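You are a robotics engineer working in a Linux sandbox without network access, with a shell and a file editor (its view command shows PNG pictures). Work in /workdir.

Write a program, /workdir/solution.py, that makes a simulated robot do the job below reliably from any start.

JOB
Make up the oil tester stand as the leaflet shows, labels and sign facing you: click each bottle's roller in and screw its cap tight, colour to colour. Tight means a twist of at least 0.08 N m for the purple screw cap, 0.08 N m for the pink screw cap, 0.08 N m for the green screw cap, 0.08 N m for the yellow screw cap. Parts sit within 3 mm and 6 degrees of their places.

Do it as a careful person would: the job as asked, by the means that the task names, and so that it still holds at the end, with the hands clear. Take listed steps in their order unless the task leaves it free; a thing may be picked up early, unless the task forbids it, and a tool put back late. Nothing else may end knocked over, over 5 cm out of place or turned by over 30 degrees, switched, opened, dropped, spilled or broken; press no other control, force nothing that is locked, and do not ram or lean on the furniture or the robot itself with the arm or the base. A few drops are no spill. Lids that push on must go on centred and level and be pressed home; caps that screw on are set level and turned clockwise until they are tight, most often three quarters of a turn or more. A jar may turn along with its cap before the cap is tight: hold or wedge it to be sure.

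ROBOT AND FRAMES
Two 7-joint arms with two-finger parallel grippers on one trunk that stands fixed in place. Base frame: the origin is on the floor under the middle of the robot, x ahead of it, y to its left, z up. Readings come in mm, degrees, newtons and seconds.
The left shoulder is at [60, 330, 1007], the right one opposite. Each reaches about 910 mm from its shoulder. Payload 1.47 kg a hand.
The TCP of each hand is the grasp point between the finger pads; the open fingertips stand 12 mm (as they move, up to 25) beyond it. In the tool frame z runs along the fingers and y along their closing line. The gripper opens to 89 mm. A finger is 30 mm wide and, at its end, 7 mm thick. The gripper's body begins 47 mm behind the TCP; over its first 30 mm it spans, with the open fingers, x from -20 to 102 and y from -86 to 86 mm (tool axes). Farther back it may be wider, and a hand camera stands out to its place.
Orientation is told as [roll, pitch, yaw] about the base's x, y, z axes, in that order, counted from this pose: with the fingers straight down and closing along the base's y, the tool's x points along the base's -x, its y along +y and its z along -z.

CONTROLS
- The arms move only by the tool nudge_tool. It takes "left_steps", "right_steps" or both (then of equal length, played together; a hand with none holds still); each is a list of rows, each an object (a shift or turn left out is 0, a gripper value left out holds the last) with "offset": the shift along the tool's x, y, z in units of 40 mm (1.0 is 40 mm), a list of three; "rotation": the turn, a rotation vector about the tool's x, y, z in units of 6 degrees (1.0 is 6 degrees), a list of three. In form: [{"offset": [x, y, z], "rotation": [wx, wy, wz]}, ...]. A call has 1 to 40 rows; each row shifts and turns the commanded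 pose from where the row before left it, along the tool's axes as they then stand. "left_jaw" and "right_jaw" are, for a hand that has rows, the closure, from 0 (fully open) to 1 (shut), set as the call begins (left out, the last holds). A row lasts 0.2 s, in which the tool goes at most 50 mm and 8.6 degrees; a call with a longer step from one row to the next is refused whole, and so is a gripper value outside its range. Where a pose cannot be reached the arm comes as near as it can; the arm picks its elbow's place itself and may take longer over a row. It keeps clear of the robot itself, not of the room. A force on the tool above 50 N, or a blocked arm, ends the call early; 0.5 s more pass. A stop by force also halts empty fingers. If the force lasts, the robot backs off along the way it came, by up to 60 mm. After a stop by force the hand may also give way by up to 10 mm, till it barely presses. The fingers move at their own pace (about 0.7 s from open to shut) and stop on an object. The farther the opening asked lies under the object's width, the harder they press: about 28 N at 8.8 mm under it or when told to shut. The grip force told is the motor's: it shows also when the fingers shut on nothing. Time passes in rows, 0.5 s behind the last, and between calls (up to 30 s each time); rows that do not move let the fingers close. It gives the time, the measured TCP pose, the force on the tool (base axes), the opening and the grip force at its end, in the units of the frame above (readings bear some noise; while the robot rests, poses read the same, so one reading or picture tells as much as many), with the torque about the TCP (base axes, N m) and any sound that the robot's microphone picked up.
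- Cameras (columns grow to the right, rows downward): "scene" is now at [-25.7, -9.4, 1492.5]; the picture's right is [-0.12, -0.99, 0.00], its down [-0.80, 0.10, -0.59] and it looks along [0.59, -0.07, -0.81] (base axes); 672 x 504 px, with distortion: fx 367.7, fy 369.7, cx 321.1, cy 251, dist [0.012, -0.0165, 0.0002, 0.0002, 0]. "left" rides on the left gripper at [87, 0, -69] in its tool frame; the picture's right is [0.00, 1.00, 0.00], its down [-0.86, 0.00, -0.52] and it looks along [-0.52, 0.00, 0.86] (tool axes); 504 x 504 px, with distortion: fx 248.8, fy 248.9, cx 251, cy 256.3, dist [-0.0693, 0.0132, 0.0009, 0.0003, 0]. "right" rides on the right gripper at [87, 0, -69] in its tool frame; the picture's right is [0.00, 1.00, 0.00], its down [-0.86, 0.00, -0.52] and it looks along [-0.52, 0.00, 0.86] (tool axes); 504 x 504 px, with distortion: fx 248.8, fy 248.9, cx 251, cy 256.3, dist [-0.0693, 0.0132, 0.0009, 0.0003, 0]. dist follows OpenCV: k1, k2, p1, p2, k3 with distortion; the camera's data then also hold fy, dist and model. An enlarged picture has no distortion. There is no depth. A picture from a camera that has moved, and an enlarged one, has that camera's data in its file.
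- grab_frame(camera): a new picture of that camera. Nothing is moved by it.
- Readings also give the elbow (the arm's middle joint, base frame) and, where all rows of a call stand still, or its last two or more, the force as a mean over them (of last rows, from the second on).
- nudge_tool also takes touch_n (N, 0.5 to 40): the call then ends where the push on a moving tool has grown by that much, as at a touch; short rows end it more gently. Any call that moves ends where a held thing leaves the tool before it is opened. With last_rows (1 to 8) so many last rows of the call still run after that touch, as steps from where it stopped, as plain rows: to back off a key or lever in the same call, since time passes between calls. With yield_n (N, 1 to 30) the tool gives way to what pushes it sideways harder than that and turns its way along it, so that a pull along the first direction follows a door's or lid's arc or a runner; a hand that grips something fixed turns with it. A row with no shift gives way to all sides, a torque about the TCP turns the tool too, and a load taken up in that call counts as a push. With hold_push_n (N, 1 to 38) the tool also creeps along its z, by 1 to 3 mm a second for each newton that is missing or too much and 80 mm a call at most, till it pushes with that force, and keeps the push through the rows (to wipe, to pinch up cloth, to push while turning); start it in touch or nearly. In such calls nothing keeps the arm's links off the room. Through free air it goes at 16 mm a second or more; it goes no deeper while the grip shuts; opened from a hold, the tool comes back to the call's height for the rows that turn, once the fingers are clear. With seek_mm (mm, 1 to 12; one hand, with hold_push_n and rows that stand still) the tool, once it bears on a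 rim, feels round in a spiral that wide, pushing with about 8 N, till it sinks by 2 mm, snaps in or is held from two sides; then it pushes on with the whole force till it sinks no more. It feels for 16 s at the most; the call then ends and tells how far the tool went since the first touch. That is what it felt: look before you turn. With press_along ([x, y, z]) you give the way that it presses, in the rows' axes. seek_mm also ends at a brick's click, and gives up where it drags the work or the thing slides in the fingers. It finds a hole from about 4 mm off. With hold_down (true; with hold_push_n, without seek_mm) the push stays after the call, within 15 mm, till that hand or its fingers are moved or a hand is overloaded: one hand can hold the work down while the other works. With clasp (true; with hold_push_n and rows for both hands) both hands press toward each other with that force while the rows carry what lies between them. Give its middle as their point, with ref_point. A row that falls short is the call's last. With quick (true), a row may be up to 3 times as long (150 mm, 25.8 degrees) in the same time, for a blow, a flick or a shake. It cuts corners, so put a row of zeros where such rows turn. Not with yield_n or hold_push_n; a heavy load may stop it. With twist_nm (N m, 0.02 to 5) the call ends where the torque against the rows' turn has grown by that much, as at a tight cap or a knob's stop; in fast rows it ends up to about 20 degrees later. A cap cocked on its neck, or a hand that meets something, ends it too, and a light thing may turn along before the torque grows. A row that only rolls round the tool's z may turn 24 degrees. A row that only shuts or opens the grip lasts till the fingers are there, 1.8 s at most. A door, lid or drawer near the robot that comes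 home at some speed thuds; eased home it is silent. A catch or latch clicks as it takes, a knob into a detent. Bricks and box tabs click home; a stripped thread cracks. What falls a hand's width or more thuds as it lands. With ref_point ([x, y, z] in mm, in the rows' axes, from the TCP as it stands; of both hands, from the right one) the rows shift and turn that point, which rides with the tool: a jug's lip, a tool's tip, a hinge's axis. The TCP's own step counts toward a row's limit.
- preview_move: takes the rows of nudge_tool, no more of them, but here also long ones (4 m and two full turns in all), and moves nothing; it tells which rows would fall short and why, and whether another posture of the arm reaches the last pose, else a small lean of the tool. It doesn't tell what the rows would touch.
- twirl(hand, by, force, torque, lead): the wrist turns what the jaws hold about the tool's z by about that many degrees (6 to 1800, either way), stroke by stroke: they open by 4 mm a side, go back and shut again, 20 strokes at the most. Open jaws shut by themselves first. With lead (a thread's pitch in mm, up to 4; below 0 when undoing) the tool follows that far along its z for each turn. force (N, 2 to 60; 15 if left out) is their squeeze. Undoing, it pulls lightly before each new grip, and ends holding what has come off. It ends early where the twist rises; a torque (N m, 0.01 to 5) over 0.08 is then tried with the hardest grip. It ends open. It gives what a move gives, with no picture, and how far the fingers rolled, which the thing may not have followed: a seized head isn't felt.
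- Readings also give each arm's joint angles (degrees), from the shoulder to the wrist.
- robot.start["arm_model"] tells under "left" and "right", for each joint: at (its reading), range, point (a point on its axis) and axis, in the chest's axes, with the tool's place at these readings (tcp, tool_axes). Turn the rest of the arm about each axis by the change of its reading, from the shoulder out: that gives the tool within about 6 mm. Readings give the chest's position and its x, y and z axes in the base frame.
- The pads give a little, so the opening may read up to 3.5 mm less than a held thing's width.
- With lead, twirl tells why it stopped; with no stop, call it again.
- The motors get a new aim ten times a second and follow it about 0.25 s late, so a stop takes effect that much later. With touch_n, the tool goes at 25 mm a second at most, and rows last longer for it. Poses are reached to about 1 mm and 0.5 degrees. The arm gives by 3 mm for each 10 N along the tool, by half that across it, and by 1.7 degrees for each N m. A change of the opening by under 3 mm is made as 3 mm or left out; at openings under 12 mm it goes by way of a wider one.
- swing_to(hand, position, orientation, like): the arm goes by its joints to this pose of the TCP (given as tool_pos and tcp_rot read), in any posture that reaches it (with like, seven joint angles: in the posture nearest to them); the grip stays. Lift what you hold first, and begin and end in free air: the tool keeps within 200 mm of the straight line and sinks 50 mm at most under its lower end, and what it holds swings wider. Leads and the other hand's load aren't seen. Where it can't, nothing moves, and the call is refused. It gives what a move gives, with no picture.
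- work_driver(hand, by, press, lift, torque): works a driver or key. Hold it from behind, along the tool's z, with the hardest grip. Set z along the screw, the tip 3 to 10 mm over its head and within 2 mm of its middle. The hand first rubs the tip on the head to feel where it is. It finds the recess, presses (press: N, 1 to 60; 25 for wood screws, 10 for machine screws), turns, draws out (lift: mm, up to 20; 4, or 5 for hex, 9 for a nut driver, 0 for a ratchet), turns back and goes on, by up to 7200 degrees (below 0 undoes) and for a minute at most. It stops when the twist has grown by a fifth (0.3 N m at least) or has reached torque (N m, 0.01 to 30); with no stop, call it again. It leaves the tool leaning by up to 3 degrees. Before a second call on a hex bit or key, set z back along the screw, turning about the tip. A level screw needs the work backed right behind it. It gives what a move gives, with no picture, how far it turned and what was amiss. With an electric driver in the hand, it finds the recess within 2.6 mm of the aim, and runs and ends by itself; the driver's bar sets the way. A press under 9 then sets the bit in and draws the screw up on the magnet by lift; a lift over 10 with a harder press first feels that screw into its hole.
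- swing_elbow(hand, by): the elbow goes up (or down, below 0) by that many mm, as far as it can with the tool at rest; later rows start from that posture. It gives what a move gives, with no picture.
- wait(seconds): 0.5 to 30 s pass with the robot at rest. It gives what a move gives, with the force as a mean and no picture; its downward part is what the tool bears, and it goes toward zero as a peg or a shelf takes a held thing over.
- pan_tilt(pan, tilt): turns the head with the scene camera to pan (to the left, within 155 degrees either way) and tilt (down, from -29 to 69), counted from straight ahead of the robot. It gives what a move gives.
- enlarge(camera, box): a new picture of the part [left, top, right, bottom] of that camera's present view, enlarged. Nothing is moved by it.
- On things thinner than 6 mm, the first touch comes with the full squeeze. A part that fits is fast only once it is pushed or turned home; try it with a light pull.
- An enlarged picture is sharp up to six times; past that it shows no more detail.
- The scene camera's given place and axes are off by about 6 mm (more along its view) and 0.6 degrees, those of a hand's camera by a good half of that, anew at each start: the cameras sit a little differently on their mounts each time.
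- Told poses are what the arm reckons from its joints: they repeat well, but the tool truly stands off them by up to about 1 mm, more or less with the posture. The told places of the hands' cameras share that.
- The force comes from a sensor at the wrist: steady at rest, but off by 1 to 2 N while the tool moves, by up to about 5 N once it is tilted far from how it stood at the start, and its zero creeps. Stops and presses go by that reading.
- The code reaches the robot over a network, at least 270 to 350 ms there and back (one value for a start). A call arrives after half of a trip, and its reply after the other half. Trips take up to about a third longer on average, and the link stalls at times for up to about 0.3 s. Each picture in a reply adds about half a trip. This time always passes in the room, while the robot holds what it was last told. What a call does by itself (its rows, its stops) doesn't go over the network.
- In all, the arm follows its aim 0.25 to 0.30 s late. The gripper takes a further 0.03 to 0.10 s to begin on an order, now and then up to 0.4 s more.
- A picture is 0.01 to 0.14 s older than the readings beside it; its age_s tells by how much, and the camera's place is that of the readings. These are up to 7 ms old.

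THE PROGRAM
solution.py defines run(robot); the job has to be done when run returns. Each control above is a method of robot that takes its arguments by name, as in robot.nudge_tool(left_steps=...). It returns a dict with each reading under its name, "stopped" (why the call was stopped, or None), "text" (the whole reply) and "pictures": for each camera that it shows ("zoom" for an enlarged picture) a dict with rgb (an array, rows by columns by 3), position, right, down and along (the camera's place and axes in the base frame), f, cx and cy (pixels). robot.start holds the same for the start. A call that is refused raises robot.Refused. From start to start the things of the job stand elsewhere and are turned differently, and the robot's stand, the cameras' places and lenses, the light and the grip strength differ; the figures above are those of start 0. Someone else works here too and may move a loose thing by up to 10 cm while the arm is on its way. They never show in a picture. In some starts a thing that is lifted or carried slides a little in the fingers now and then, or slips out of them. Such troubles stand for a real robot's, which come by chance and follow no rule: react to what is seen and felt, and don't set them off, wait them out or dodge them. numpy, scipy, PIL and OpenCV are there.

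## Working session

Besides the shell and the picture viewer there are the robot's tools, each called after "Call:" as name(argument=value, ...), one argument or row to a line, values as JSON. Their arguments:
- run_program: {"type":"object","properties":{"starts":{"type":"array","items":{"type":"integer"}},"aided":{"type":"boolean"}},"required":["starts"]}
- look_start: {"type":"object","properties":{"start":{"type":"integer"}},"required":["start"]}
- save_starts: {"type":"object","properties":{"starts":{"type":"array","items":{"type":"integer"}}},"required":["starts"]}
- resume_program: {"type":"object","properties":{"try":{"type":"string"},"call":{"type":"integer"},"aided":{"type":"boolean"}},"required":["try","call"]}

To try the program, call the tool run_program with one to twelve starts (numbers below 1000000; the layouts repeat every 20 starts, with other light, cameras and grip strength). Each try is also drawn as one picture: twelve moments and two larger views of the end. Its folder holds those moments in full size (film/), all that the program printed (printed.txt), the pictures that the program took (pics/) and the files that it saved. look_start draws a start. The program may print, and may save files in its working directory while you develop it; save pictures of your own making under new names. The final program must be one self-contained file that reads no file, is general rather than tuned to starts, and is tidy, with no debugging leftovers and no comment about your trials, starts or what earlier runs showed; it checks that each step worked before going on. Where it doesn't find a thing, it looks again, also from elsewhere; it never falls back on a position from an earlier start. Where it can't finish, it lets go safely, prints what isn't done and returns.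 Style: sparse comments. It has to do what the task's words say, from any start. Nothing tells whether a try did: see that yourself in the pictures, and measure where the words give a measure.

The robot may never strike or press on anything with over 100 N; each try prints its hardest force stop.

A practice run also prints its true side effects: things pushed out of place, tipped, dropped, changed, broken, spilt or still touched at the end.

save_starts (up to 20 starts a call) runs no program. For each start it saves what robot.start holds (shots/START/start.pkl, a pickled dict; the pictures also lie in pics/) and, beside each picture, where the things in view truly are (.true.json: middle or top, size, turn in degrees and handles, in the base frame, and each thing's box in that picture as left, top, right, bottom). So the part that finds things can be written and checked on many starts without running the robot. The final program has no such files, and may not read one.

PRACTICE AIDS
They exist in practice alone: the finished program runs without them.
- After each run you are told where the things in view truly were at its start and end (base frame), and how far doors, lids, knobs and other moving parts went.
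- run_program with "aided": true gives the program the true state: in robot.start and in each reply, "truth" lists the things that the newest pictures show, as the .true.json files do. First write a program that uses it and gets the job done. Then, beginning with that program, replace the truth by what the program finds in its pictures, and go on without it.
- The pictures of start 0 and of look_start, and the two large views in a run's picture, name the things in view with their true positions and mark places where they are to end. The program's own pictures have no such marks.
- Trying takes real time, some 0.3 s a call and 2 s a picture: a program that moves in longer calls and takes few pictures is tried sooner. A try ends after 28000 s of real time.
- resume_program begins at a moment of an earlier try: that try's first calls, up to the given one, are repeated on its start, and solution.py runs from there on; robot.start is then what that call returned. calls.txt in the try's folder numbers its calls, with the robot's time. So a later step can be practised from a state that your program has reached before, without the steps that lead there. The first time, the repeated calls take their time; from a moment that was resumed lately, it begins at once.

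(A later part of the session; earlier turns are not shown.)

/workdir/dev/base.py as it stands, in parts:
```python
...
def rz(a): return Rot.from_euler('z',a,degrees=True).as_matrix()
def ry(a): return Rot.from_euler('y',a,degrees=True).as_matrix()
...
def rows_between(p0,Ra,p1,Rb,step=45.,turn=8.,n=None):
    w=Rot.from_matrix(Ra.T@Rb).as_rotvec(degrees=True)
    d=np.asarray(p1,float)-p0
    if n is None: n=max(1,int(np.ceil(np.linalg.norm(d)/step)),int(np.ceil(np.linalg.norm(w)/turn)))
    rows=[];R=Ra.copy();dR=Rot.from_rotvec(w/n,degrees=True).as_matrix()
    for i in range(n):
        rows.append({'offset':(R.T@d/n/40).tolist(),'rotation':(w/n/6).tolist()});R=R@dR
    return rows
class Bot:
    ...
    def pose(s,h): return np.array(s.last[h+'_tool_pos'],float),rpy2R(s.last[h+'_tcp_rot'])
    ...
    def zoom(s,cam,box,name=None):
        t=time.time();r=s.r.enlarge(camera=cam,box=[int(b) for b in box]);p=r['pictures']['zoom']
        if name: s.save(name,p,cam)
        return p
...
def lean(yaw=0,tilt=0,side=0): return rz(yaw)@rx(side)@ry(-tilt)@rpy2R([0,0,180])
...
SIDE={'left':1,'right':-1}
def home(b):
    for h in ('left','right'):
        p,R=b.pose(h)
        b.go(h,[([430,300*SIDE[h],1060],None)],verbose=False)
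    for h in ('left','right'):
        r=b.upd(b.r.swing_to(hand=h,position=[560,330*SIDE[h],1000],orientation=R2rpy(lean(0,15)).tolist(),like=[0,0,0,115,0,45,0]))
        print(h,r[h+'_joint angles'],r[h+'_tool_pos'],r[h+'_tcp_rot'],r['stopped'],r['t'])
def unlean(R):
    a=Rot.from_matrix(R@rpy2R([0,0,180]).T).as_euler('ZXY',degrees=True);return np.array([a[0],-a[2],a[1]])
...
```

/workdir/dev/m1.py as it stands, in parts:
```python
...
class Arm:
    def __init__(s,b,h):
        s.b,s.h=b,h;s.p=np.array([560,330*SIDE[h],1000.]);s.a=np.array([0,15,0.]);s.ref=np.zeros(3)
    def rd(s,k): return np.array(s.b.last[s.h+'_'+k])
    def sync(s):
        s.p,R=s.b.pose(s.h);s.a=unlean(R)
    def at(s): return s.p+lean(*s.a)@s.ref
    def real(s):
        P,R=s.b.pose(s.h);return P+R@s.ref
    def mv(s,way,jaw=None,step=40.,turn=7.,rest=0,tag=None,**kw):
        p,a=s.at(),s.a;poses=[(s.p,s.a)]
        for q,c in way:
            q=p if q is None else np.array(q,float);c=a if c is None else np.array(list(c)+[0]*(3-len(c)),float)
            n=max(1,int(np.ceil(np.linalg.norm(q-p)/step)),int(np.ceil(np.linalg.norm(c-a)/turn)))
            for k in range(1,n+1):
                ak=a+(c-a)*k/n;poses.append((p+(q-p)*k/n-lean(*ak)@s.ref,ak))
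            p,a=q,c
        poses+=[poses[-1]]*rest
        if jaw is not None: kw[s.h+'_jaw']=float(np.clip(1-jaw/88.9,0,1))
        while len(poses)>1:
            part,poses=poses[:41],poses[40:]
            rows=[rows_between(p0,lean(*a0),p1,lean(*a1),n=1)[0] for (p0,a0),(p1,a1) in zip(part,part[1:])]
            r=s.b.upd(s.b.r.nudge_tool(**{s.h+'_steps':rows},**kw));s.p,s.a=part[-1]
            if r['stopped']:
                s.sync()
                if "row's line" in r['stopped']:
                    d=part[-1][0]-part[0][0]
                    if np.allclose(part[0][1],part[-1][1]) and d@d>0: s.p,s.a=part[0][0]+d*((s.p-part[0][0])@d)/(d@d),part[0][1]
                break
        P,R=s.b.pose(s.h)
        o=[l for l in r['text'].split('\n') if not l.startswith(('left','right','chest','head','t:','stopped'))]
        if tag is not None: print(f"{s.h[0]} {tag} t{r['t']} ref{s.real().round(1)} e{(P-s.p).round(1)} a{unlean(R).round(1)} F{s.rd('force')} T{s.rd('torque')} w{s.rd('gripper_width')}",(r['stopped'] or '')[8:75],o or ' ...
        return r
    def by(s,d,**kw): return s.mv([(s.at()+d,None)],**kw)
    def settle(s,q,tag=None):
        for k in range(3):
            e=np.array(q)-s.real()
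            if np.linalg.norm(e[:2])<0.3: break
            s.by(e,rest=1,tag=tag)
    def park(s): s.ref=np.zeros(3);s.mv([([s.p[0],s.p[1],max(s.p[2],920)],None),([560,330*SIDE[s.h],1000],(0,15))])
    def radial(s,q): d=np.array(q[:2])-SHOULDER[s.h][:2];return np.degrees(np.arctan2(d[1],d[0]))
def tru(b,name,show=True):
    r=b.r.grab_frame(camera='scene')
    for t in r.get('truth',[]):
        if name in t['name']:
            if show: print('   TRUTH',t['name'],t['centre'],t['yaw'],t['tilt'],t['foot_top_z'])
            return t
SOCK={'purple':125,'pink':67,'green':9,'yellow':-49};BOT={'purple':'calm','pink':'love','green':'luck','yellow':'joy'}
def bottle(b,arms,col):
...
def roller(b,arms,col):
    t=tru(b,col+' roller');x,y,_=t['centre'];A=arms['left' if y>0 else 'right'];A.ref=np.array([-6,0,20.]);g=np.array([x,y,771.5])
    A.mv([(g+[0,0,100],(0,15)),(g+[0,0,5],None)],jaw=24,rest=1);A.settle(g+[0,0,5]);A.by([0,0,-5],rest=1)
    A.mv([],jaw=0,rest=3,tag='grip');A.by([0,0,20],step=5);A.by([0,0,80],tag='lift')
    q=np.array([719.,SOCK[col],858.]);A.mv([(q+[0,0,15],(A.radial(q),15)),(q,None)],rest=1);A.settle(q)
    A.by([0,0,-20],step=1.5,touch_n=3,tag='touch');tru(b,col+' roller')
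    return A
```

Call:
run_program(
  starts=[1],
  aided=true,
)

```text
start 1: the program ran to its end; ended at 160 s after 46 calls; force stops 0; side effects: none; picture: runs/019_start1/film.png
truly, at the start (base frame, mm): calm blend bottle middle [732.0, -200.0, 787.0], turned -76.0 degrees; love blend bottle middle [735.0, -275.0, 787.0], turned -112.0 degrees; luck blend bottle middle [732.0, 220.0, 787.0], turned -99.0 degrees; joy blend bottle middle [735.0, 295.0, 787.0], turned -63.0 degrees; oil sign middle [809.0, 255.0, 813.0], turned -90.0 degrees; scent strip holder middle [802.0, -235.0, 788.0], turned 0.0 degrees; purple roller middle [602.0, 225.0, 764.0], turned 0.0 degrees; purple screw cap middle [665.0, -270.0, 766.0], turned 0.0 degrees; pink roller middle [602.0, -260.0, 764.0], turned 0.0 degrees; pink screw cap middle [665.0, 220.0, 766.0], turned 0.0 degrees; green roller middle [602.0, -205.0, 764.0], turned 0.0 degrees; green screw cap middle [665.0, 290.0, 766.0], turned 0.0 degrees; yellow roller middle [602.0, 280.0, 764.0], turned 0.0 degrees; yellow screw cap middle [665.0, -200.0, 766.0], turned 0.0 degrees; door middle [0.0, -672.0, 999.0], turned to 0.0 degrees (shut 0.0, open 100.0)
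truly, at the end (base frame, mm): calm blend bottle middle [732.0, -200.0, 787.0], turned -76.0 degrees; love blend bottle middle [735.0, -275.0, 787.0], turned -112.0 degrees; luck blend bottle middle [732.0, 220.0, 787.0], turned -99.0 degrees; joy blend bottle middle [735.0, 295.0, 787.0], turned -63.0 degrees; oil sign middle [809.0, 255.0, 813.0], turned -90.0 degrees; scent strip holder middle [802.0, -235.0, 788.0], turned 0.0 degrees; purple roller middle [602.0, 225.0, 764.0], turned 0.0 degrees; purple screw cap middle [665.0, -270.0, 766.0], turned 0.0 degrees; pink roller middle [602.0, -260.0, 764.0], turned 0.0 degrees; pink screw cap middle [665.0, 220.0, 766.0], turned 0.0 degrees; green roller middle [602.0, -205.0, 764.0], turned 0.0 degrees; green screw cap middle [665.0, 290.0, 766.0], turned 0.0 degrees; yellow roller middle [602.0, 280.0, 764.0], turned 0.0 degrees; yellow screw cap middle [665.0, -200.0, 766.0], turned 0.0 degrees; moon t-shirt middle [785.0, 531.0, 775.0], its own corners (two of the hem, then the upper outer ends) [[810.0, 471.0, 741.0], [763.0, 522.0, 741.0], [797.0, 635.0, 742.0], [825.0, 555.0, 741.0]], the middle of its top edge [806.0, 547.0, 817.0], 17% lying open; oil work board middle [702.0, 10.0, 753.0], turned -90.0 degrees
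truly, parts that move: door turns from 0 (shut) to 100 (open) degrees: 0 at the start, 0 to 0 on the way, 0 at the end
40x0.1 [-0.1  0.   3.9] [-0.   0.   0.1]
 back [ 0.1  0.2 -3.8] [0. 0. 0.]
40x0.25 [0.1 0.2 7.3] [0. 0. 0.]
 back [-0.1 -0.  -9.1] [0. 0. 0.]
40x0.5 [ 0.2  0.1 19.8] [0. 0. 0.]
 back [ -0.3   0.1 -19.7] [0. 0. 0.]
40x0.77 [-0.1 -0.3 31.4] [0. 0. 0.]
 back [ -0.1   0.3 -30.8] [0. 0. 0.]
40x1 [ 0.3  0.2 40.2] [0. 0. 0.]
 back [  0.   -0.7 -39.7] [0. 0. 0.]
40x2 [ 0.   0.3 79.8] [0. 0. 0.]
 back [ -0.5   0.2 -79.9] [-0.   0.1 -0. ]
zig [ 0.6  0.2 -0.3] [0. 0. 0.]
40x(.3,1) [-0.2 11.9 39.9] [0. 0. 0.]
 back [  0.  -11.9 -39.8] [0. 0. 0.]
rot 40x0.1 [ 0.1 -0.1  0. ] [ 0.  -0.1  3.7]
 back [-0.  -0.1  0. ] [-0.1  0.1 -3.8]
rot 40x0.33 [-0.1 -0.3  0.2] [-0.1  0.1 13.1]
 back [-0.3 -0.1 -0.1] [  0.3   0.1 -13.2]
rot 40x1 [ 0.4  0.5 -0.1] [-0.1 -0.1 40.2]
 back [ 0.3  0.2 -0.1] [ -0.2  -0.1 -40.2]
```

```bash
cd /workdir; python3 - <<'E'
s=open('dev/m1.py').read()
s=s.replace("s.a=np.array([0,15,0.]);s.ref=np.zeros(3)","s.a=np.array([0,15,0.]);s.ref=np.zeros(3);s.cp,s.cR=s.p.copy(),lean(*s.a)")
s=s.replace("s.p,R=s.b.pose(s.h);s.a=unlean(R)\n","s.p,R=s.b.pose(s.h);s.a=unlean(R);s.cp,s.cR=s.p.copy(),R\n    def row(s,p,a):\n        d=np.round(s.cR.T@(p-s.cp),1);w=np.round(Rot.from_matrix(s.cR.T@lean(*a)).as_rotvec(degrees=True),1)\n        s.cp=s.cp+s.cR@d;s.cR=s.cR@Rot.from_rotvec(w,degrees=True).as_matrix();return {'offset':(d/40).tolist(),'rotation':(w/6).tolist()}\n")
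s=s.replace("rows=[rows_between(p0,lean(*a0),p1,lean(*a1),n=1)[0] for (p0,a0),(p1,a1) in zip(part,part[1:])]","rows=[s.row(*x) for x in part[1:]]")
s=s.replace("part[0][1]\n                break","part[0][1];s.cp,s.cR=s.p.copy(),lean(*s.a)\n                break")
open('dev/m1.py','w').write(s)
E
cat > dev/e7.py <<'E'
def run(robot):
    b=Bot(robot);home(b);A=Arm(b,'right');A.ref=np.array([0,0,12.]);q=np.array([719,-49,852.]);y0=83
    A.mv([(q+[0,0,50],(y0,15)),(q,None)],rest=2,tag='start')
    for k in range(8):
        A.mv([(None,(y0-120,15))],turn=5)
        A.mv([(None,(y0,15))],turn=8,rest=2,tag='back' if k%2 else None)
    for k in range(4):
        A.by([0,0,-20],step=1);A.by([0,0,20],step=20,rest=2,tag='up')
E
cat dev/base.py dev/m1.py dev/e7.py | grep -v "^        print(h,r\[h" > solution.py
```

```text
(no output)
```

Call:
run_program(
  starts=[1],
  aided=true,
)

```text
start 1: the program ran to its end; ended at 122 s after 29 calls; force stops 0; side effects: none; picture: runs/020_start1/film.png
truly, at the start (base frame, mm): calm blend bottle middle [732.0, -200.0, 787.0], turned -76.0 degrees; love blend bottle middle [735.0, -275.0, 787.0], turned -112.0 degrees; luck blend bottle middle [732.0, 220.0, 787.0], turned -99.0 degrees; joy blend bottle middle [735.0, 295.0, 787.0], turned -63.0 degrees; oil sign middle [809.0, 255.0, 813.0], turned -90.0 degrees; scent strip holder middle [802.0, -235.0, 788.0], turned 0.0 degrees; purple roller middle [602.0, 225.0, 764.0], turned 0.0 degrees; purple screw cap middle [665.0, -270.0, 766.0], turned 0.0 degrees; pink roller middle [602.0, -260.0, 764.0], turned 0.0 degrees; pink screw cap middle [665.0, 220.0, 766.0], turned 0.0 degrees; green roller middle [602.0, -205.0, 764.0], turned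 0.0 degrees; green screw cap middle [665.0, 290.0, 766.0], turned 0.0 degrees; yellow roller middle [602.0, 280.0, 764.0], turned 0.0 degrees; yellow screw cap middle [665.0, -200.0, 766.0], turned 0.0 degrees; door middle [0.0, -672.0, 999.0], turned to 0.0 degrees (shut 0.0, open 100.0)
truly, at the end (base frame, mm): calm blend bottle middle [732.0, -200.0, 787.0], turned -76.0 degrees; love blend bottle middle [735.0, -275.0, 787.0], turned -112.0 degrees; luck blend bottle middle [732.0, 220.0, 787.0], turned -99.0 degrees; joy blend bottle middle [735.0, 295.0, 787.0], turned -63.0 degrees; oil sign middle [809.0, 255.0, 813.0], turned -90.0 degrees; scent strip holder middle [802.0, -235.0, 788.0], turned 0.0 degrees; purple roller middle [602.0, 225.0, 764.0], turned 0.0 degrees; purple screw cap middle [665.0, -270.0, 766.0], turned 0.0 degrees; pink roller middle [602.0, -260.0, 764.0], turned 0.0 degrees; pink screw cap middle [665.0, 220.0, 766.0], turned 0.0 degrees; green roller middle [602.0, -205.0, 764.0], turned 0.0 degrees; green screw cap middle [665.0, 290.0, 766.0], turned 0.0 degrees; yellow roller middle [602.0, 280.0, 764.0], turned 0.0 degrees; yellow screw cap middle [665.0, -200.0, 766.0], turned 0.0 degrees; tester stand middle [737.0, 10.0, 764.0], turned -90.0 degrees; oil work board middle [702.0, 10.0, 753.0], turned -90.0 degrees
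truly, parts that move: door turns from 0 (shut) to 100 (open) degrees: 0 at the start, 0 to 0 on the way, 0 at the end
r start t15.7 ref[719.3 -49.3 851.9] e[ 0.4 -0.2 -0.1] a[83.1 14.8  0.2] F[-0.1  0.   0.1] T[-0.01 -0.02  0.  ] w88.7  
r back t36.0 ref[719.1 -49.2 851.8] e[ 0.1 -0.2 -0.2] a[83.1 14.9 -0.1] F[-0.3 -0.2  0.1] T[ 0.01 -0.05 -0.01] w88.7  
r back t56.0 ref[718.7 -49.3 851.9] e[-0.3 -0.3 -0.1] a[83.1 14.9 -0.2] F[-0.3 -0.2  0.1] T[ 0.02 -0.04 -0.01] w88.7  
r back t76.1 ref[718.7 -49.5 851.8] e[-0.3 -0.5 -0.2] a[83.1 15.  -0.1] F[-0.2 -0.2 -0.1] T[ 0.03 -0.04 -0.02] w88.7  
r back t96.3 ref[719.1 -49.1 852.4] e[ 0.1 -0.1  0.4] a[82.9 14.9 -0.2] F[ 0.3  0.  -0.1] T[0.   0.04 0.01] w88.7  
r up t102.7 ref[718.8 -49.2 852.1] e[-0.2 -0.1  0.1] a[82.9 14.8 -0.2] F[ 0.2 -0.5  0. ] T[0.07 0.03 0.  ] w88.7  
r up t109.1 ref[718.9 -49.5 852. ] e[-0.1 -0.4  0. ] a[82.9 14.8 -0.2] F[-0.2  0.1  0. ] T[-0.02 -0.02 -0.02] w88.7  
r up t115.6 ref[718.8 -48.8 852.3] e[-0.2  0.2  0.3] a[82.9 14.9 -0.2] F[ 0.1 -0.1 -0.1] T[0.01 0.   0.  ] w88.7  
r up t122.1 ref[719.3 -48.9 852.4] e[0.3 0.1 0.4] a[82.9 14.9 -0.2] F[-0.3 -0.2 -0.1] T[ 0.02 -0.03 -0.02] w88.7
```

```bash
cd /workdir && cat >> dev/m1.py <<'E'
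def click(b,A):
    q=A.real();r=A.by([0,0,-22],step=1.5,touch_n=20,tag='press')
    A.mv([(q+[0,0,-1],None)],step=5,rest=1);A.mv([],jaw=28,rest=3);A.by([0,0,40]);A.park()
def cap(b,arms,col,tilt=15,half=60):
    t=tru(b,col+' screw');x,y,_=t['centre'];A=arms['left' if y>0 else 'right'];A.ref=np.array([0,0,12.]);g=np.array([x,y,773.])
    A.mv([(g+[0,0,100],(0,tilt)),(g+[0,0,25],None)],jaw=36,rest=1);A.settle(g+[0,0,25]);A.by([0,0,-25],step=10,rest=1)
    A.mv([],jaw=0,rest=3,tag='grip');A.by([0,0,30],step=10);A.by([0,0,90],tag='lift')
    q=np.array([719.,SOCK[col],880.]);y0=A.radial(q)+half;A.mv([(q+[0,0,13],(y0,tilt)),(q,None)],rest=1);A.settle(q)
    A.by([0,0,-40],step=2,touch_n=3,tag='touch');tru(b,col+' screw');q=A.at()
    for k in range(12):
        A.mv([(q+[0,0,-2.5],None)],step=1)
        r=A.mv([(q+[0,0,-2.5-half/60],(y0-2*half,tilt))],turn=6,twist_nm=0.08,tag='turn')
        if r['stopped']: print(r['stopped']);break
        q[2]=A.real()[2]
        A.mv([(q,None)]);A.mv([],jaw=32,rest=2);A.mv([(None,(y0,tilt))],turn=8);A.mv([],jaw=0,rest=3)
    tru(b,col+' screw');return A
E
cat > dev/e7.py <<'E'
def run(robot):
    b=Bot(robot);home(b);arms={h:Arm(b,h) for h in SIDE}
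    bottle(b,arms,'yellow');A=roller(b,arms,'yellow');click(b,A);A=cap(b,arms,'yellow')
E
cat dev/base.py dev/m1.py dev/e7.py | grep -v "^        print(h,r\[h" > solution.py
```

```text
(no output)
```

Call:
run_program(
  starts=[1],
  aided=true,
)

```text
start 1: the program ran to its end; ended at 184 s after 83 calls; force stops 0; side effects: oils cap3 is still touched; picture: runs/021_start1/film.png
truly, at the start (base frame, mm): calm blend bottle middle [732.0, -200.0, 787.0], turned -76.0 degrees; love blend bottle middle [735.0, -275.0, 787.0], turned -112.0 degrees; luck blend bottle middle [732.0, 220.0, 787.0], turned -99.0 degrees; joy blend bottle middle [735.0, 295.0, 787.0], turned -63.0 degrees; oil sign middle [809.0, 255.0, 813.0], turned -90.0 degrees; scent strip holder middle [802.0, -235.0, 788.0], turned 0.0 degrees; purple roller middle [602.0, 225.0, 764.0], turned 0.0 degrees; purple screw cap middle [665.0, -270.0, 766.0], turned 0.0 degrees; pink roller middle [602.0, -260.0, 764.0], turned 0.0 degrees; pink screw cap middle [665.0, 220.0, 766.0], turned 0.0 degrees; green roller middle [602.0, -205.0, 764.0], turned 0.0 degrees; green screw cap middle [665.0, 290.0, 766.0], turned 0.0 degrees; yellow roller middle [602.0, 280.0, 764.0], turned 0.0 degrees; yellow screw cap middle [665.0, -200.0, 766.0], turned 0.0 degrees; door middle [0.0, -672.0, 999.0], turned to 0.0 degrees (shut 0.0, open 100.0)
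truly, at the end (base frame, mm): calm blend bottle middle [732.0, -200.0, 787.0], turned -76.0 degrees; love blend bottle middle [735.0, -275.0, 787.0], turned -112.0 degrees; luck blend bottle middle [732.0, 220.0, 787.0], turned -99.0 degrees; joy blend bottle middle [719.0, -49.0, 797.0], turned -90.0 degrees; oil sign middle [810.0, 255.0, 813.0], turned -90.0 degrees; scent strip holder middle [802.0, -235.0, 788.0], turned 0.0 degrees; purple roller middle [602.0, 225.0, 764.0], turned 0.0 degrees; purple screw cap middle [665.0, -270.0, 766.0], turned 0.0 degrees; pink roller middle [602.0, -260.0, 764.0], turned 0.0 degrees; pink screw cap middle [665.0, 220.0, 766.0], turned 0.0 degrees; green roller middle [602.0, -205.0, 764.0], turned 0.0 degrees; green screw cap middle [665.0, 290.0, 766.0], turned 0.0 degrees; yellow roller middle [719.0, -49.0, 839.0], turned -30.0 degrees; yellow screw cap middle [719.0, -49.0, 839.0], turned 92.0 degrees; tester stand middle [737.0, 10.0, 764.0], turned -90.0 degrees; oil work board middle [702.0, 10.0, 753.0], turned -90.0 degrees
truly, parts that move: door turns from 0 (shut) to 100 (open) degrees: 0 at the start, 0 to 0 on the way, 0 at the end
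4 0.1 0. ] a[-0.1 31.  -0. ] F[0.4 0.2 0.9] T[-0.04  0.04 -0.01] w26.0 in row 12 (left hand): the force on the tool changed by as much as  
   TRUTH joy blend bottle [719.0, -49.0, 797.0] -90.0 0 [759.0, 835.0]
   TRUTH yellow roller [602.0, 280.0, 764.0] 0.0 0 [753.0, 776.0]
l grip t46.5 ref[602.2 280.3 771.8] e[0.2 0.6 0.5] a[-0.2 15.1 -0.2] F[ 0.  -0.1  0.5] T[0. 0. 0.] w14.9  
l lift t49.6 ref[601.7 279.4 871.7] e[-0.3 -0.3  0.4] a[-0.1 15.  -0.2] F[-0.5  0.1 -0.1] T[-0.02 -0.08  0.  ] w14.9  
l touch t59.9 ref[718.7 -48.9 847. ] e[0.1 0.1 0. ] a[-30.2  15.   -0.2] F[0.1 0.1 0.5] T[ 0.   -0.01  0.  ] w14.9 in row 11 (left hand): the force on the tool changed by as much as  
   TRUTH yellow roller [718.0, -49.0, 840.0] -30.0 1 [828.0, 851.0]
l press t65.0 ref[721.9 -50.  846. ] e[ 2.9 -0.9  0. ] a[-30.   16.    0.1] F[-0.4  0.2  0.3] T[ 0.02  0.02 -0.01] w14.9 in row 15 (left hand): the force on the tool changed by as much as  ['heard: snap']
   TRUTH yellow screw cap [665.0, -200.0, 766.0] 0.0 0 [749.0, 782.0]
r grip t83.9 ref[ 665.  -199.8  772.2] e[-0.4  0.7 -0.2] a[-0.1 14.6  0.2] F[-0.2 -0.7  0.3] T[ 0.08 -0.04  0.02] w22.9  
r lift t87.1 ref[ 665.5 -200.2  893.2] e[0.1 0.3 0.8] a[-0.1 14.6  0.2] F[-0.5 -0.3 -0.3] T[ 0.04 -0.1   0.  ] w22.9  
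r touch t96.6 ref[719.4 -49.5 851.1] e[ 0.2 -0.2  0. ] a[82.8 15.   0.1] F[ 0.2 -0.5  0.4] T[-0.01  0.02  0.01] w22.9 in row 17 (right hand): the force on the tool changed by as much as 
   TRUTH yellow screw cap [719.0, -49.0, 845.0] 83.0 0 [828.0, 862.0]
r turn t103.5 ref[719.5 -48.9 850.1] e[0.4 0.4 2.5] a[-37.   15.   -0.2] F[-0.9 -1.6  4.1] T[-0.15  0.04  0.01] w22.9  
r turn t119.1 ref[719.9 -49.2 849.2] e[0.8 0.  2.6] a[-37.   14.9   0.2] F[ 0.2 -0.3  3.6] T[ 0.   -0.19  0.02] w22.9  
r turn t134.1 ref[719.7 -49.2 848.1] e[0.6 0.1 2.4] a[-37.1  15.    0.1] F[-0.3 -0.4  2.8] T[-0.02 -0.08  0.01] w23.2  
r turn t150.0 ref[720.3 -49.6 847.4] e[ 1.2 -0.3  2.8] a[-36.7  15.1  -0.1] F[ 0.1 -1.1  3.4] T[-0.09 -0.14  0.01] w22.9  
r turn t167.7 ref[720.1 -49.6 846.9] e[ 1.  -0.3  3. ] a[-37.   15.1   0. ] F[ 0.3 -0.9  2.9] T[ 0.   -0.12  0.02] w22.9  
r turn t183.8 ref[719.7 -49.7 845.3] e[0. 0. 0.] a[-28.9  15.2  -0.1] F[-0.6 -0.8  1. ] T[-0.01 -0.07  0.01] w23.2 in row 20 (right hand): the torque grew by the amount asked; the co 
stopped in row 20 (right hand): the torque grew by the amount asked; the commanded pose is now the measured one
   TRUTH yellow screw cap [719.0, -49.0, 839.0] 92.0 0 [822.0, 856.0]
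```

```bash
cd /workdir && tail -3 runs/021_start1/calls.txt; cat > dev/e7.py <<'E'
def run(robot):
    b=Bot(robot);A=Arm(b,'right');A.sync();A.ref=np.array([0,0,12.]);q=A.at()
    A.mv([(None,(A.a[0]+6,15))],rest=2,tag='unload');tru(b,'yellow screw')
    for k in range(12):
        r=A.mv([(None,(A.a[0]-3,15))],turn=1.5,rest=3,tag='t')
        if k%3==2:tru(b,'yellow screw')
    tru(b,'stand');tru(b,'joy')
E
cat dev/base.py dev/m1.py dev/e7.py | grep -v "^        print(h,r\[h" > solution.py
```

```text
81 178.5 s nudge_tool
82 183.8 s nudge_tool
83 184.2 s grab_frame
```

Call:
resume_program(
  try="021_start1",
  call=82,
  aided=true,
)

```text
start 1: the program ran to its end; ended at 214 s after 20 calls; force stops 0; side effects: oils cap3 is still touched; picture: runs/022_start1/film.png
truly, at the start (base frame, mm): calm blend bottle middle [732.0, -200.0, 787.0], turned -76.0 degrees; love blend bottle middle [735.0, -275.0, 787.0], turned -112.0 degrees; luck blend bottle middle [732.0, 220.0, 787.0], turned -99.0 degrees; joy blend bottle middle [735.0, 295.0, 787.0], turned -63.0 degrees; oil sign middle [809.0, 255.0, 813.0], turned -90.0 degrees; scent strip holder middle [802.0, -235.0, 788.0], turned 0.0 degrees; purple roller middle [602.0, 225.0, 764.0], turned 0.0 degrees; purple screw cap middle [665.0, -270.0, 766.0], turned 0.0 degrees; pink roller middle [602.0, -260.0, 764.0], turned 0.0 degrees; pink screw cap middle [665.0, 220.0, 766.0], turned 0.0 degrees; green roller middle [602.0, -205.0, 764.0], turned 0.0 degrees; green screw cap middle [665.0, 290.0, 766.0], turned 0.0 degrees; yellow roller middle [602.0, 280.0, 764.0], turned 0.0 degrees; yellow screw cap middle [665.0, -200.0, 766.0], turned 0.0 degrees; door middle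 [0.0, -672.0, 999.0], turned to 0.0 degrees (shut 0.0, open 100.0)
truly, at the end (base frame, mm): calm blend bottle middle [732.0, -200.0, 787.0], turned -76.0 degrees; love blend bottle middle [735.0, -275.0, 787.0], turned -112.0 degrees; luck blend bottle middle [732.0, 220.0, 787.0], turned -99.0 degrees; joy blend bottle middle [719.0, -48.0, 798.0], turned -92.0 degrees; oil sign middle [810.0, 255.0, 813.0], turned -90.0 degrees; scent strip holder middle [802.0, -235.0, 788.0], turned 0.0 degrees; purple roller middle [602.0, 225.0, 764.0], turned 0.0 degrees; purple screw cap middle [665.0, -270.0, 766.0], turned 0.0 degrees; pink roller middle [602.0, -260.0, 764.0], turned 0.0 degrees; pink screw cap middle [665.0, 220.0, 766.0], turned 0.0 degrees; green roller middle [602.0, -205.0, 764.0], turned 0.0 degrees; green screw cap middle [665.0, 290.0, 766.0], turned 0.0 degrees; yellow roller middle [718.0, -47.0, 840.0], turned -33.0 degrees; yellow screw cap middle [718.0, -47.0, 840.0], turned 80.0 degrees; tester stand middle [737.0, 10.0, 764.0], turned -90.0 degrees; oil work board middle [702.0, 10.0, 753.0], turned -90.0 degrees
truly, parts that move: door turns from 0 (shut) to 100 (open) degrees: 0 at the start, 0 to 0 on the way, 0 at the end
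r unload t185.3 ref[719.9 -50.1 845.4] e[ 0.  -0.3  0.2] a[-23.   15.1   0.2] F[ 0.  -0.7 -0.1] T[-0.08 -0.13 -0.09] w23.2  
   TRUTH yellow screw cap [719.0, -49.0, 839.0] 98.0 0 [822.0, 856.0]
r t t188.6 ref[719.6 -50.2 845.5] e[-0.3 -0.3  0.3] a[-26.   15.1   0.1] F[-0.6  0.2 -0.2] T[-0.02 -0.09  0.01] w23.2  
r t t190.4 ref[720. -50. 846.] e[ 0.1 -0.2  0.8] a[-28.7  15.1   0.1] F[-0.5 -0.7 -0.2] T[ 0.03 -0.07  0.04] w23.2  
r t t192.3 ref[720.  -49.8 845.9] e[ 0.1 -0.   0.7] a[-31.4  15.1   0.1] F[-0.7  0.  -0.1] T[-0.01 -0.07  0.12] w23.2  
   TRUTH yellow screw cap [719.0, -49.0, 839.0] 89.0 0 [823.0, 856.0]
r t t194.7 ref[720.  -49.8 845.8] e[0.1 0.1 0.6] a[-34.4  15.1   0. ] F[-0.7  0.  -0.3] T[-0.02 -0.1   0.16] w23.2  
r t t196.6 ref[720.  -50.  845.8] e[ 0.1 -0.2  0.6] a[-37.6  15.    0.1] F[-0.5 -0.4 -0.2] T[ 0.01 -0.04  0.15] w23.2  
r t t198.6 ref[720.  -49.9 845.5] e[ 0.1 -0.1  0.3] a[-40.6  15.    0. ] F[-0.9 -0.2 -0.6] T[ 0.01 -0.11  0.16] w23.2  
   TRUTH yellow screw cap [719.0, -49.0, 839.0] 80.0 0 [822.0, 856.0]
r t t201.0 ref[720.3 -49.9 845.5] e[ 0.4 -0.1  0.3] a[-43.4  15.1   0. ] F[-1.1 -0.9 -0.2] T[ 0.   -0.14  0.34] w23.2  
r t t202.9 ref[720.2 -50.1 845.5] e[ 0.3 -0.2  0.3] a[-46.3  15.1   0. ] F[ 0.  -1.7 -0.4] T[-0.05 -0.13  0.3 ] w23.2  
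r t t204.8 ref[720.1 -50.4 845.4] e[ 0.3 -0.6  0.2] a[-49.5  14.9   0.2] F[ 1.  -2.4 -0.4] T[-0.06 -0.13  0.28] w23.2  
   TRUTH yellow screw cap [719.0, -48.0, 839.0] 79.0 1 [822.0, 856.0]
r t t207.9 ref[720.2 -50.4 845.6] e[ 0.3 -0.5  0.4] a[-52.4  15.   -0.1] F[-0.7 -2.  -0.4] T[-0.08 -0.06  0.23] w23.2  
r t t209.9 ref[720.1 -49.9 845.8] e[ 0.3 -0.   0.6] a[-55.7  15.1  -0.1] F[-0.1 -2.8 -0.3] T[-0.06 -0.02  0.15] w22.9  
r t t211.8 ref[719.7 -49.7 846.1] e[-0.1  0.1  0.9] a[-58.6  14.8   0.1] F[-0.8 -1.1 -0.2] T[ 0.01 -0.02  0.15] w22.3  
   TRUTH yellow screw cap [718.0, -47.0, 840.0] 80.0 1 [822.0, 857.0]
   TRUTH tester stand [737.0, 10.0, 764.0] -90.0 0 [749.0, 779.0]
   TRUTH joy blend bottle [719.0, -48.0, 798.0] -92.0 1 [760.0, 836.0]
```

```bash
cd /workdir
cat > /tmp/r.py <<'E'
import sys;sys.path.insert(0,'/workdir/dev')
from base import *
S=np.array([60,330,1007.])
def st(tip,a,ref=(0,0,25)):
    R=lean(*a);F=tip-R@ref-247*R[:,2]-S;al=F@R[:,2];return np.hypot(al,np.sqrt(F@F-al*al)-76)
print(lean(-90,45,4)[:,2])
for phi in (35,40,45,50,55):
  for g in (-45,-35,-20):
    out=[]
    for side,psi in ((5,2),(6,3),(7,3),(8,3),(10,0)):
        out.append(st(np.array([809-117*np.sin(np.radians(3)),255+g,868]),(-90+psi,phi,side)))
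    for side in (3,4,5): out.append(st(np.array([777-100*np.sin(np.radians(side)),38+g,895]),(-90,phi,side)))
    print(phi,g,np.round(out))
E
python3 /tmp/r.py; python3 - <<'E'
import json,glob
for i in range(20):
    d=json.load(open(f'/workdir/shots/{i}/pics/000_scene.true.json'))
    print(i,[(t['name'][:12],t['centre'],t.get('size'),t['yaw']) for t in (d if isinstance(d,list) else d['things']) if 'leaflet' in t['name']],end=' ')
E
```

```text
[ 0.05 -0.71 -0.71]
35 -45 [648. 641. 637. 633. 634. 656. 650. 645.]
35 -35 [648. 642. 638. 634. 634. 653. 648. 643.]
35 -20 [649. 643. 639. 635. 635. 650. 644. 639.]
40 -45 [648. 641. 638. 634. 636. 650. 645. 640.]
40 -35 [649. 642. 638. 635. 637. 648. 643. 638.]
40 -20 [650. 644. 640. 636. 638. 645. 640. 634.]
45 -45 [649. 642. 639. 635. 639. 645. 640. 636.]
45 -35 [650. 643. 640. 637. 640. 643. 638. 634.]
45 -20 [652. 645. 642. 638. 642. 641. 636. 631.]
50 -45 [651. 644. 641. 638. 643. 642. 637. 632.]
50 -35 [652. 645. 642. 639. 644. 640. 635. 631.]
50 -20 [654. 647. 644. 641. 646. 637. 633. 628.]
55 -45 [653. 646. 644. 641. 647. 639. 635. 630.]
55 -35 [655. 648. 645. 642. 649. 637. 633. 629.]
55 -20 [657. 650. 648. 645. 651. 635. 631. 626.]
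0 [] 1 [] 2 [] 3 [] 4 [] 5 [] 6 [] 7 [] 8 [] 9 [] 10 [] 11 [] 12 [] 13 [] 14 [] 15 [] 16 [] 17 [] 18 [] 19 [] 
```

```bash
cd /workdir && cat >> dev/m1.py <<'E'
def holder(b,arms):
    t=tru(b,'holder');x,y,_=t['centre'];A=arms['right'];A.ref=np.array([0,0,14.]);g=np.array([x,y,749+43.])
    A.mv([(g+[-40,0,110],(0,35)),(g+[0,0,55],None)],jaw=48,rest=1);A.settle(g+[0,0,55]);b.zoom('right',[126,126,378,378],'h0');A.by([0,0,-55],step=15,rest=1)
    A.mv([],jaw=0,rest=3,tag='grip');A.by([0,0,30],step=10);A.by([0,0,30],tag='lift');tru(b,'holder');b.zoom('right',[126,126,378,378],'h1')
    q=np.array([732.,-108,779+43+6]);A.mv([(q+[0,-30,25],(75,35)),(q,None)],rest=1);A.settle(q);tru(b,'holder');b.zoom('right',[126,126,378,378],'h2')
    A.by([0,0,-40],step=3,touch_n=5,tag='seat');tru(b,'holder');A.mv([],jaw=44,rest=3);A.by([0,-20,70]);A.park();tru(b,'holder')
def sign(b,arms):
    t=tru(b,'sign');x,y,_=t['centre'];A=arms['left'];A.ref=np.array([0,0,25.]);g=np.array([x-3,y-35,872.])
    A.mv([([700,260,930],(-90,45,10)),(g+[0,0,35],None)],jaw=20,rest=1,tag='over');A.settle(g+[0,0,35]);b.zoom('left',[126,126,378,378],'g0');A.by([0,0,-35],step=10,rest=1,tag='down');b.zoom('left',[126,126,378,378],'g1')
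    print(A.rd('joint angles'))
    A.mv([],jaw=0,rest=4,tag='grip');tru(b,'sign');A.by([-1,0,10],step=3,tag='lift');tru(b,'sign');A.by([-2,0,15],step=3,tag='lift');tru(b,'sign')
    A.mv([(A.at()+[-20,0,25],(-90,45,5))],tag='lift');t=tru(b,'sign');b.zoom('left',[0,0,504,504],'g2')
    d=A.real()-t['centre'];n=rz(0)@ry(-5)@[0,0,62.5];q=np.array([777.,38,779+6])+n+d
    A.mv([(q+[0,0,10],None),(q,None)],rest=1,tag='hover');A.settle(q);tru(b,'sign');print(A.rd('joint angles'));b.zoom('left',[0,0,504,504],'g3')
    A.by(-n/62.5*30,step=2,touch_n=3,tag='seat');tru(b,'sign');A.mv([],jaw=20,rest=3,tag='open');tru(b,'sign');A.by([0,0,50]);A.park();tru(b,'sign');tru(b,'stand')
E
cat > dev/e7.py <<'E'
def run(robot):
    b=Bot(robot);home(b);arms={h:Arm(b,h) for h in SIDE}
    bottle(b,arms,'purple');bottle(b,arms,'pink');bottle(b,arms,'yellow');bottle(b,arms,'green');print('-----');holder(b,arms);sign(b,arms)
E
cat dev/base.py dev/m1.py dev/e7.py | grep -v "^        print(h,r\[h" > solution.py
```

```text
(no output)
```

Call:
run_program(
  starts=[1],
  aided=true,
)

```text
start 1: the program ran to its end; ended at 176 s after 105 calls; force stops 0; side effects: none; picture: runs/023_start1/film.png
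truly, at the start (base frame, mm): calm blend bottle middle [732.0, -200.0, 787.0], turned -76.0 degrees; love blend bottle middle [735.0, -275.0, 787.0], turned -112.0 degrees; luck blend bottle middle [732.0, 220.0, 787.0], turned -99.0 degrees; joy blend bottle middle [735.0, 295.0, 787.0], turned -63.0 degrees; oil sign middle [809.0, 255.0, 813.0], turned -90.0 degrees; scent strip holder middle [802.0, -235.0, 788.0], turned 0.0 degrees; purple roller middle [602.0, 225.0, 764.0], turned 0.0 degrees; purple screw cap middle [665.0, -270.0, 766.0], turned 0.0 degrees; pink roller middle [602.0, -260.0, 764.0], turned 0.0 degrees; pink screw cap middle [665.0, 220.0, 766.0], turned 0.0 degrees; green roller middle [602.0, -205.0, 764.0], turned 0.0 degrees; green screw cap middle [665.0, 290.0, 766.0], turned 0.0 degrees; yellow roller middle [602.0, 280.0, 764.0], turned 0.0 degrees; yellow screw cap middle [665.0, -200.0, 766.0], turned 0.0 degrees; door middle [0.0, -672.0, 999.0], turned to 0.0 degrees (shut 0.0, open 100.0)
truly, at the end (base frame, mm): calm blend bottle middle [719.0, 125.0, 797.0], turned -90.0 degrees; love blend bottle middle [719.0, 67.0, 797.0], turned -90.0 degrees; luck blend bottle middle [720.0, 8.0, 797.0], turned -90.0 degrees; joy blend bottle middle [719.0, -50.0, 797.0], turned -90.0 degrees; oil sign middle [772.0, 39.0, 825.0], turned -90.0 degrees; scent strip holder middle [732.0, -107.0, 804.0], turned 75.0 degrees; purple roller middle [602.0, 225.0, 764.0], turned 0.0 degrees; purple screw cap middle [665.0, -270.0, 766.0], turned 0.0 degrees; pink roller middle [602.0, -260.0, 764.0], turned 0.0 degrees; pink screw cap middle [665.0, 220.0, 766.0], turned 0.0 degrees; green roller middle [602.0, -205.0, 764.0], turned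 0.0 degrees; green screw cap middle [665.0, 290.0, 766.0], turned 0.0 degrees; yellow roller middle [602.0, 280.0, 764.0], turned 0.0 degrees; yellow screw cap middle [665.0, -200.0, 766.0], turned 0.0 degrees; moon t-shirt middle [785.0, 531.0, 775.0], its own corners (two of the hem, then the upper outer ends) [[810.0, 471.0, 741.0], [763.0, 522.0, 741.0], [797.0, 635.0, 742.0], [825.0, 555.0, 741.0]], the middle of its top edge [806.0, 547.0, 817.0], 17% lying open; oil work board middle [702.0, 10.0, 753.0], turned -90.0 degrees
truly, parts that move: door turns from 0 (shut) to 100 (open) degrees: 0 at the start, 0 to 0 on the way, 0 at the end
 0.6] a[-0.4 34.8  0.2] F[ 0.2 -0.3 -0.3] T[ 0.06 -0.01  0.03] w30.4  
r lift t117.2 ref[ 800.7 -235.3  850. ] e[-1.3 -0.6 -1.7] a[-0.3 34.6  0.2] F[-0.5 -0.3 -1.4] T[ 0.03 -0.13  0.02] w30.4  
   TRUTH scent strip holder [802.0, -234.0, 848.0] 0.0 0 [809.0, 888.0]
   TRUTH scent strip holder [732.0, -107.0, 824.0] 75.0 0 [784.0, 864.0]
r seat t128.2 ref[ 731.8 -107.6  807.8] e[0.3 0.1 0. ] a[74.9 35.1  0. ] F[-0.4  0.   0.3] T[-0.03 -0.04 -0.03] w30.4 in row 10 (right hand): the force on the tool changed by as much as 
   TRUTH scent strip holder [732.0, -107.0, 805.0] 75.0 0 [765.0, 844.0]
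   TRUTH scent strip holder [732.0, -107.0, 804.0] 75.0 0 [765.0, 844.0]
   TRUTH oil sign [809.0, 255.0, 813.0] -90.0 0 [751.0, 876.0]
l over t141.3 ref[804.9 220.  907.2] e[-1.  -0.1  0.3] a[-90.   44.6   9.8] F[ 0.8 -0.1 -1.2] T[-0.13  0.05 -0.09] w20.1  
l down t145.0 ref[806.4 219.6 872.2] e[-0.6 -0.4  0.5] a[-90.1  44.7   9.8] F[ 0.8 -0.1 -0.9] T[-0.09  0.07 -0.09] w20.1  
[  -5.4   68.6   -0.6   33.6   47.1   78.7 -109.8]
l grip t147.4 ref[805.4 219.8 872.2] e[-1.5 -0.2  0.5] a[-89.7  44.8   9.2] F[-1.3 -0.2 -0.7] T[-0.28  0.4   0.02] w3.1  
   TRUTH oil sign [808.0, 255.0, 814.0] -90.0 2 [751.0, 876.0]
l lift t149.7 ref[804.8 219.9 882.4] e[-1.1 -0.1  0.7] a[-89.8  44.7   9.2] F[-1.4 -0.4 -2.2] T[-0.24  0.38  0.07] w3.1  
   TRUTH oil sign [808.0, 255.0, 824.0] -90.0 2 [761.0, 886.0]
l lift t152.3 ref[803.6 219.9 897. ] e[-0.4 -0.1  0.3] a[-90.   44.6   9.8] F[ 1.1  0.  -1.5] T[-0.15  0.09 -0.13] w1.9  
   TRUTH oil sign [814.0, 255.0, 839.0] -90.0 10 [777.0, 901.0]
l lift t154.1 ref[783.1 220.4 921.9] e[-0.9  0.4  0.2] a[-90.2  44.6   5. ] F[ 0.6  0.6 -0.8] T[-0.14  0.05 -0.09] w1.9  
   TRUTH oil sign [789.0, 255.0, 863.0] -90.0 5 [800.0, 926.0]
l hover t157.6 ref[765.2   3.4 906.3] e[-0.4 -0.1  0.3] a[-90.2  44.6   5.1] F[ 0.9  0.1 -1.3] T[-0.15  0.08 -0.11] w1.9  
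   TRUTH oil sign [771.0, 39.0, 847.0] -90.0 5 [785.0, 910.0]
[ 11.9  59.    2.5  46.3  44.7  66.1 -95.2]
l seat t166.0 ref[767.7   3.9 884.6] e[-0.2  0.3 -0. ] a[-90.1  44.7   5. ] F[ 0.2  0.  -0.6] T[-0.2   0.12 -0.05] w1.9 in row 14 (left hand): the force on the tool changed by as much as  
   TRUTH oil sign [773.0, 39.0, 826.0] -90.0 5 [763.0, 888.0]
l open t168.3 ref[767.5   3.9 884.6] e[-0.4  0.3 -0. ] a[-90.2  44.7   5. ] F[ 0.7 -0.1 -1.2] T[-0.14  0.06 -0.08] w20.1  
   TRUTH oil sign [772.0, 39.0, 825.0] -90.0 5 [763.0, 888.0]
   TRUTH oil sign [772.0, 39.0, 825.0] -90.0 5 [763.0, 888.0]
```

```bash
cd /workdir
tail -2 runs/023_start1/calls.txt; cat > dev/e7.py <<'E'
def run(robot):
    b=Bot(robot);A=Arm(b,'left');A.sync();A.ref=np.array([0,0,25.]);g=np.array([777.,85,884])
    A.mv([([700,200,940],(-90,55,0.5)),(g+[-8,0,35],None)],jaw=34,rest=1,tag='over');A.by([0,0,-35],step=10);A.mv([(g,None)],step=3,rest=1,tag='in');A.settle(g,tag='s');print(A.rd('joint angles'))
    tru(b,'sign');A.mv([],jaw=0,rest=4,tag='grip');tru(b,'sign');A.by([0,0,-6],step=1,touch_n=3,tag='down');tru(b,'sign');A.mv([],jaw=20,rest=3,tag='open');tru(b,'sign')
    A.by([0,0,30],step=10);tru(b,'sign');A.park()
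    for k in range(3): robot.wait(seconds=20);tru(b,'sign')
E
cat dev/base.py dev/m1.py dev/e7.py | grep -v "^        print(h,r\[h" > solution.py
```

```text
104 174.7 s grab_frame
105 175.2 s grab_frame
```

Call:
resume_program(
  try="023_start1",
  call=103,
  aided=true,
)

```text
start 1: the program ran to its end; ended at 265 s after 22 calls; force stops 0; side effects: none; picture: runs/024_start1/film.png
truly, at the start (base frame, mm): calm blend bottle middle [732.0, -200.0, 787.0], turned -76.0 degrees; love blend bottle middle [735.0, -275.0, 787.0], turned -112.0 degrees; luck blend bottle middle [732.0, 220.0, 787.0], turned -99.0 degrees; joy blend bottle middle [735.0, 295.0, 787.0], turned -63.0 degrees; oil sign middle [809.0, 255.0, 813.0], turned -90.0 degrees; scent strip holder middle [802.0, -235.0, 788.0], turned 0.0 degrees; purple roller middle [602.0, 225.0, 764.0], turned 0.0 degrees; purple screw cap middle [665.0, -270.0, 766.0], turned 0.0 degrees; pink roller middle [602.0, -260.0, 764.0], turned 0.0 degrees; pink screw cap middle [665.0, 220.0, 766.0], turned 0.0 degrees; green roller middle [602.0, -205.0, 764.0], turned 0.0 degrees; green screw cap middle [665.0, 290.0, 766.0], turned 0.0 degrees; yellow roller middle [602.0, 280.0, 764.0], turned 0.0 degrees; yellow screw cap middle [665.0, -200.0, 766.0], turned 0.0 degrees; door middle [0.0, -672.0, 999.0], turned to 0.0 degrees (shut 0.0, open 100.0)
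truly, at the end (base frame, mm): calm blend bottle middle [719.0, 125.0, 797.0], turned -90.0 degrees; love blend bottle middle [719.0, 67.0, 797.0], turned -90.0 degrees; luck blend bottle middle [720.0, 8.0, 797.0], turned -90.0 degrees; joy blend bottle middle [719.0, -50.0, 797.0], turned -90.0 degrees; oil sign middle [772.0, 39.0, 825.0], turned -90.0 degrees; scent strip holder middle [732.0, -107.0, 804.0], turned 75.0 degrees; purple roller middle [602.0, 225.0, 764.0], turned 0.0 degrees; purple screw cap middle [665.0, -270.0, 766.0], turned 0.0 degrees; pink roller middle [602.0, -260.0, 764.0], turned 0.0 degrees; pink screw cap middle [665.0, 220.0, 766.0], turned 0.0 degrees; green roller middle [602.0, -205.0, 764.0], turned 0.0 degrees; green screw cap middle [665.0, 290.0, 766.0], turned 0.0 degrees; yellow roller middle [602.0, 280.0, 764.0], turned 0.0 degrees; yellow screw cap middle [665.0, -200.0, 766.0], turned 0.0 degrees; moon t-shirt middle [785.0, 531.0, 775.0], its own corners (two of the hem, then the upper outer ends) [[810.0, 471.0, 741.0], [763.0, 522.0, 741.0], [797.0, 635.0, 742.0], [825.0, 555.0, 741.0]], the middle of its top edge [806.0, 547.0, 817.0], 17% lying open; oil work board middle [702.0, 10.0, 753.0], turned -90.0 degrees
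truly, parts that move: door turns from 0 (shut) to 100 (open) degrees: 0 at the start, 0 to 0 on the way, 0 at the end
l over t179.4 ref[769.8  85.6 919.7] e[0.7 0.5 0.8] a[-89.8  54.8   0.6] F[ 1.3  0.  -1. ] T[-0.15  0.1  -0.18] w34.1  
l in t182.8 ref[777.4  86.1 882.9] e[ 0.3  1.  -1. ] a[-89.7  54.7   0.5] F[ 0.9 -0.1 -1.1] T[-0.14  0.07 -0.12] w34.1  
l s t184.1 ref[777.6  84.9 885. ] e[ 0.9  0.9 -0.1] a[-89.8  54.7   0.5] F[ 1.1 -0.1 -1.1] T[-0.15  0.09 -0.14] w34.1  
l s t185.3 ref[776.5  84.8 883.9] e[ 0.4  0.7 -0.2] a[-89.8  54.7   0.5] F[ 1.  -0.1 -1. ] T[-0.14  0.08 -0.14] w34.1  
l s t186.7 ref[776.5  84.9 883.7] e[-0.   0.6 -0.6] a[-89.8  54.7   0.5] F[ 1.1  0.  -1. ] T[-0.14  0.1  -0.15] w34.1  
[   7.1   67.7  -13.    38.4   68.    81.8 -103.4]
   TRUTH oil sign [772.0, 39.0, 825.0] -90.0 5 [763.0, 888.0]
l grip t189.3 ref[777.2  85.3 883.5] e[ 0.7  1.  -0.8] a[-89.8  54.7   0.4] F[ 0.6  0.  -0.9] T[-0.1   0.13 -0.13] w1.9  
   TRUTH oil sign [778.0, 39.0, 826.0] -90.0 0 [764.0, 889.0]
l down t192.0 ref[776.9  85.3 882.8] e[0.4 1.  0. ] a[-89.7  54.7   0.5] F[ 0.7 -0.1 -0.5] T[-0.12  0.11 -0.12] w1.9 in row 6 (left hand): the force on the tool changed by as much as w 
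   TRUTH oil sign [777.0, 39.0, 826.0] -90.0 0 [763.0, 888.0]
l open t194.2 ref[776.9  85.3 882.9] e[0.4 1.  0.1] a[-89.7  54.7   0.5] F[ 0.9 -0.1 -0.9] T[-0.12  0.08 -0.12] w20.1  
   TRUTH oil sign [773.0, 39.0, 825.0] -90.0 4 [763.0, 888.0]
   TRUTH oil sign [772.0, 39.0, 825.0] -90.0 5 [763.0, 888.0]
   TRUTH oil sign [772.0, 39.0, 825.0] -90.0 5 [763.0, 888.0]
   TRUTH oil sign [772.0, 39.0, 825.0] -90.0 5 [763.0, 888.0]
   TRUTH oil sign [772.0, 39.0, 825.0] -90.0 5 [763.0, 888.0]
```

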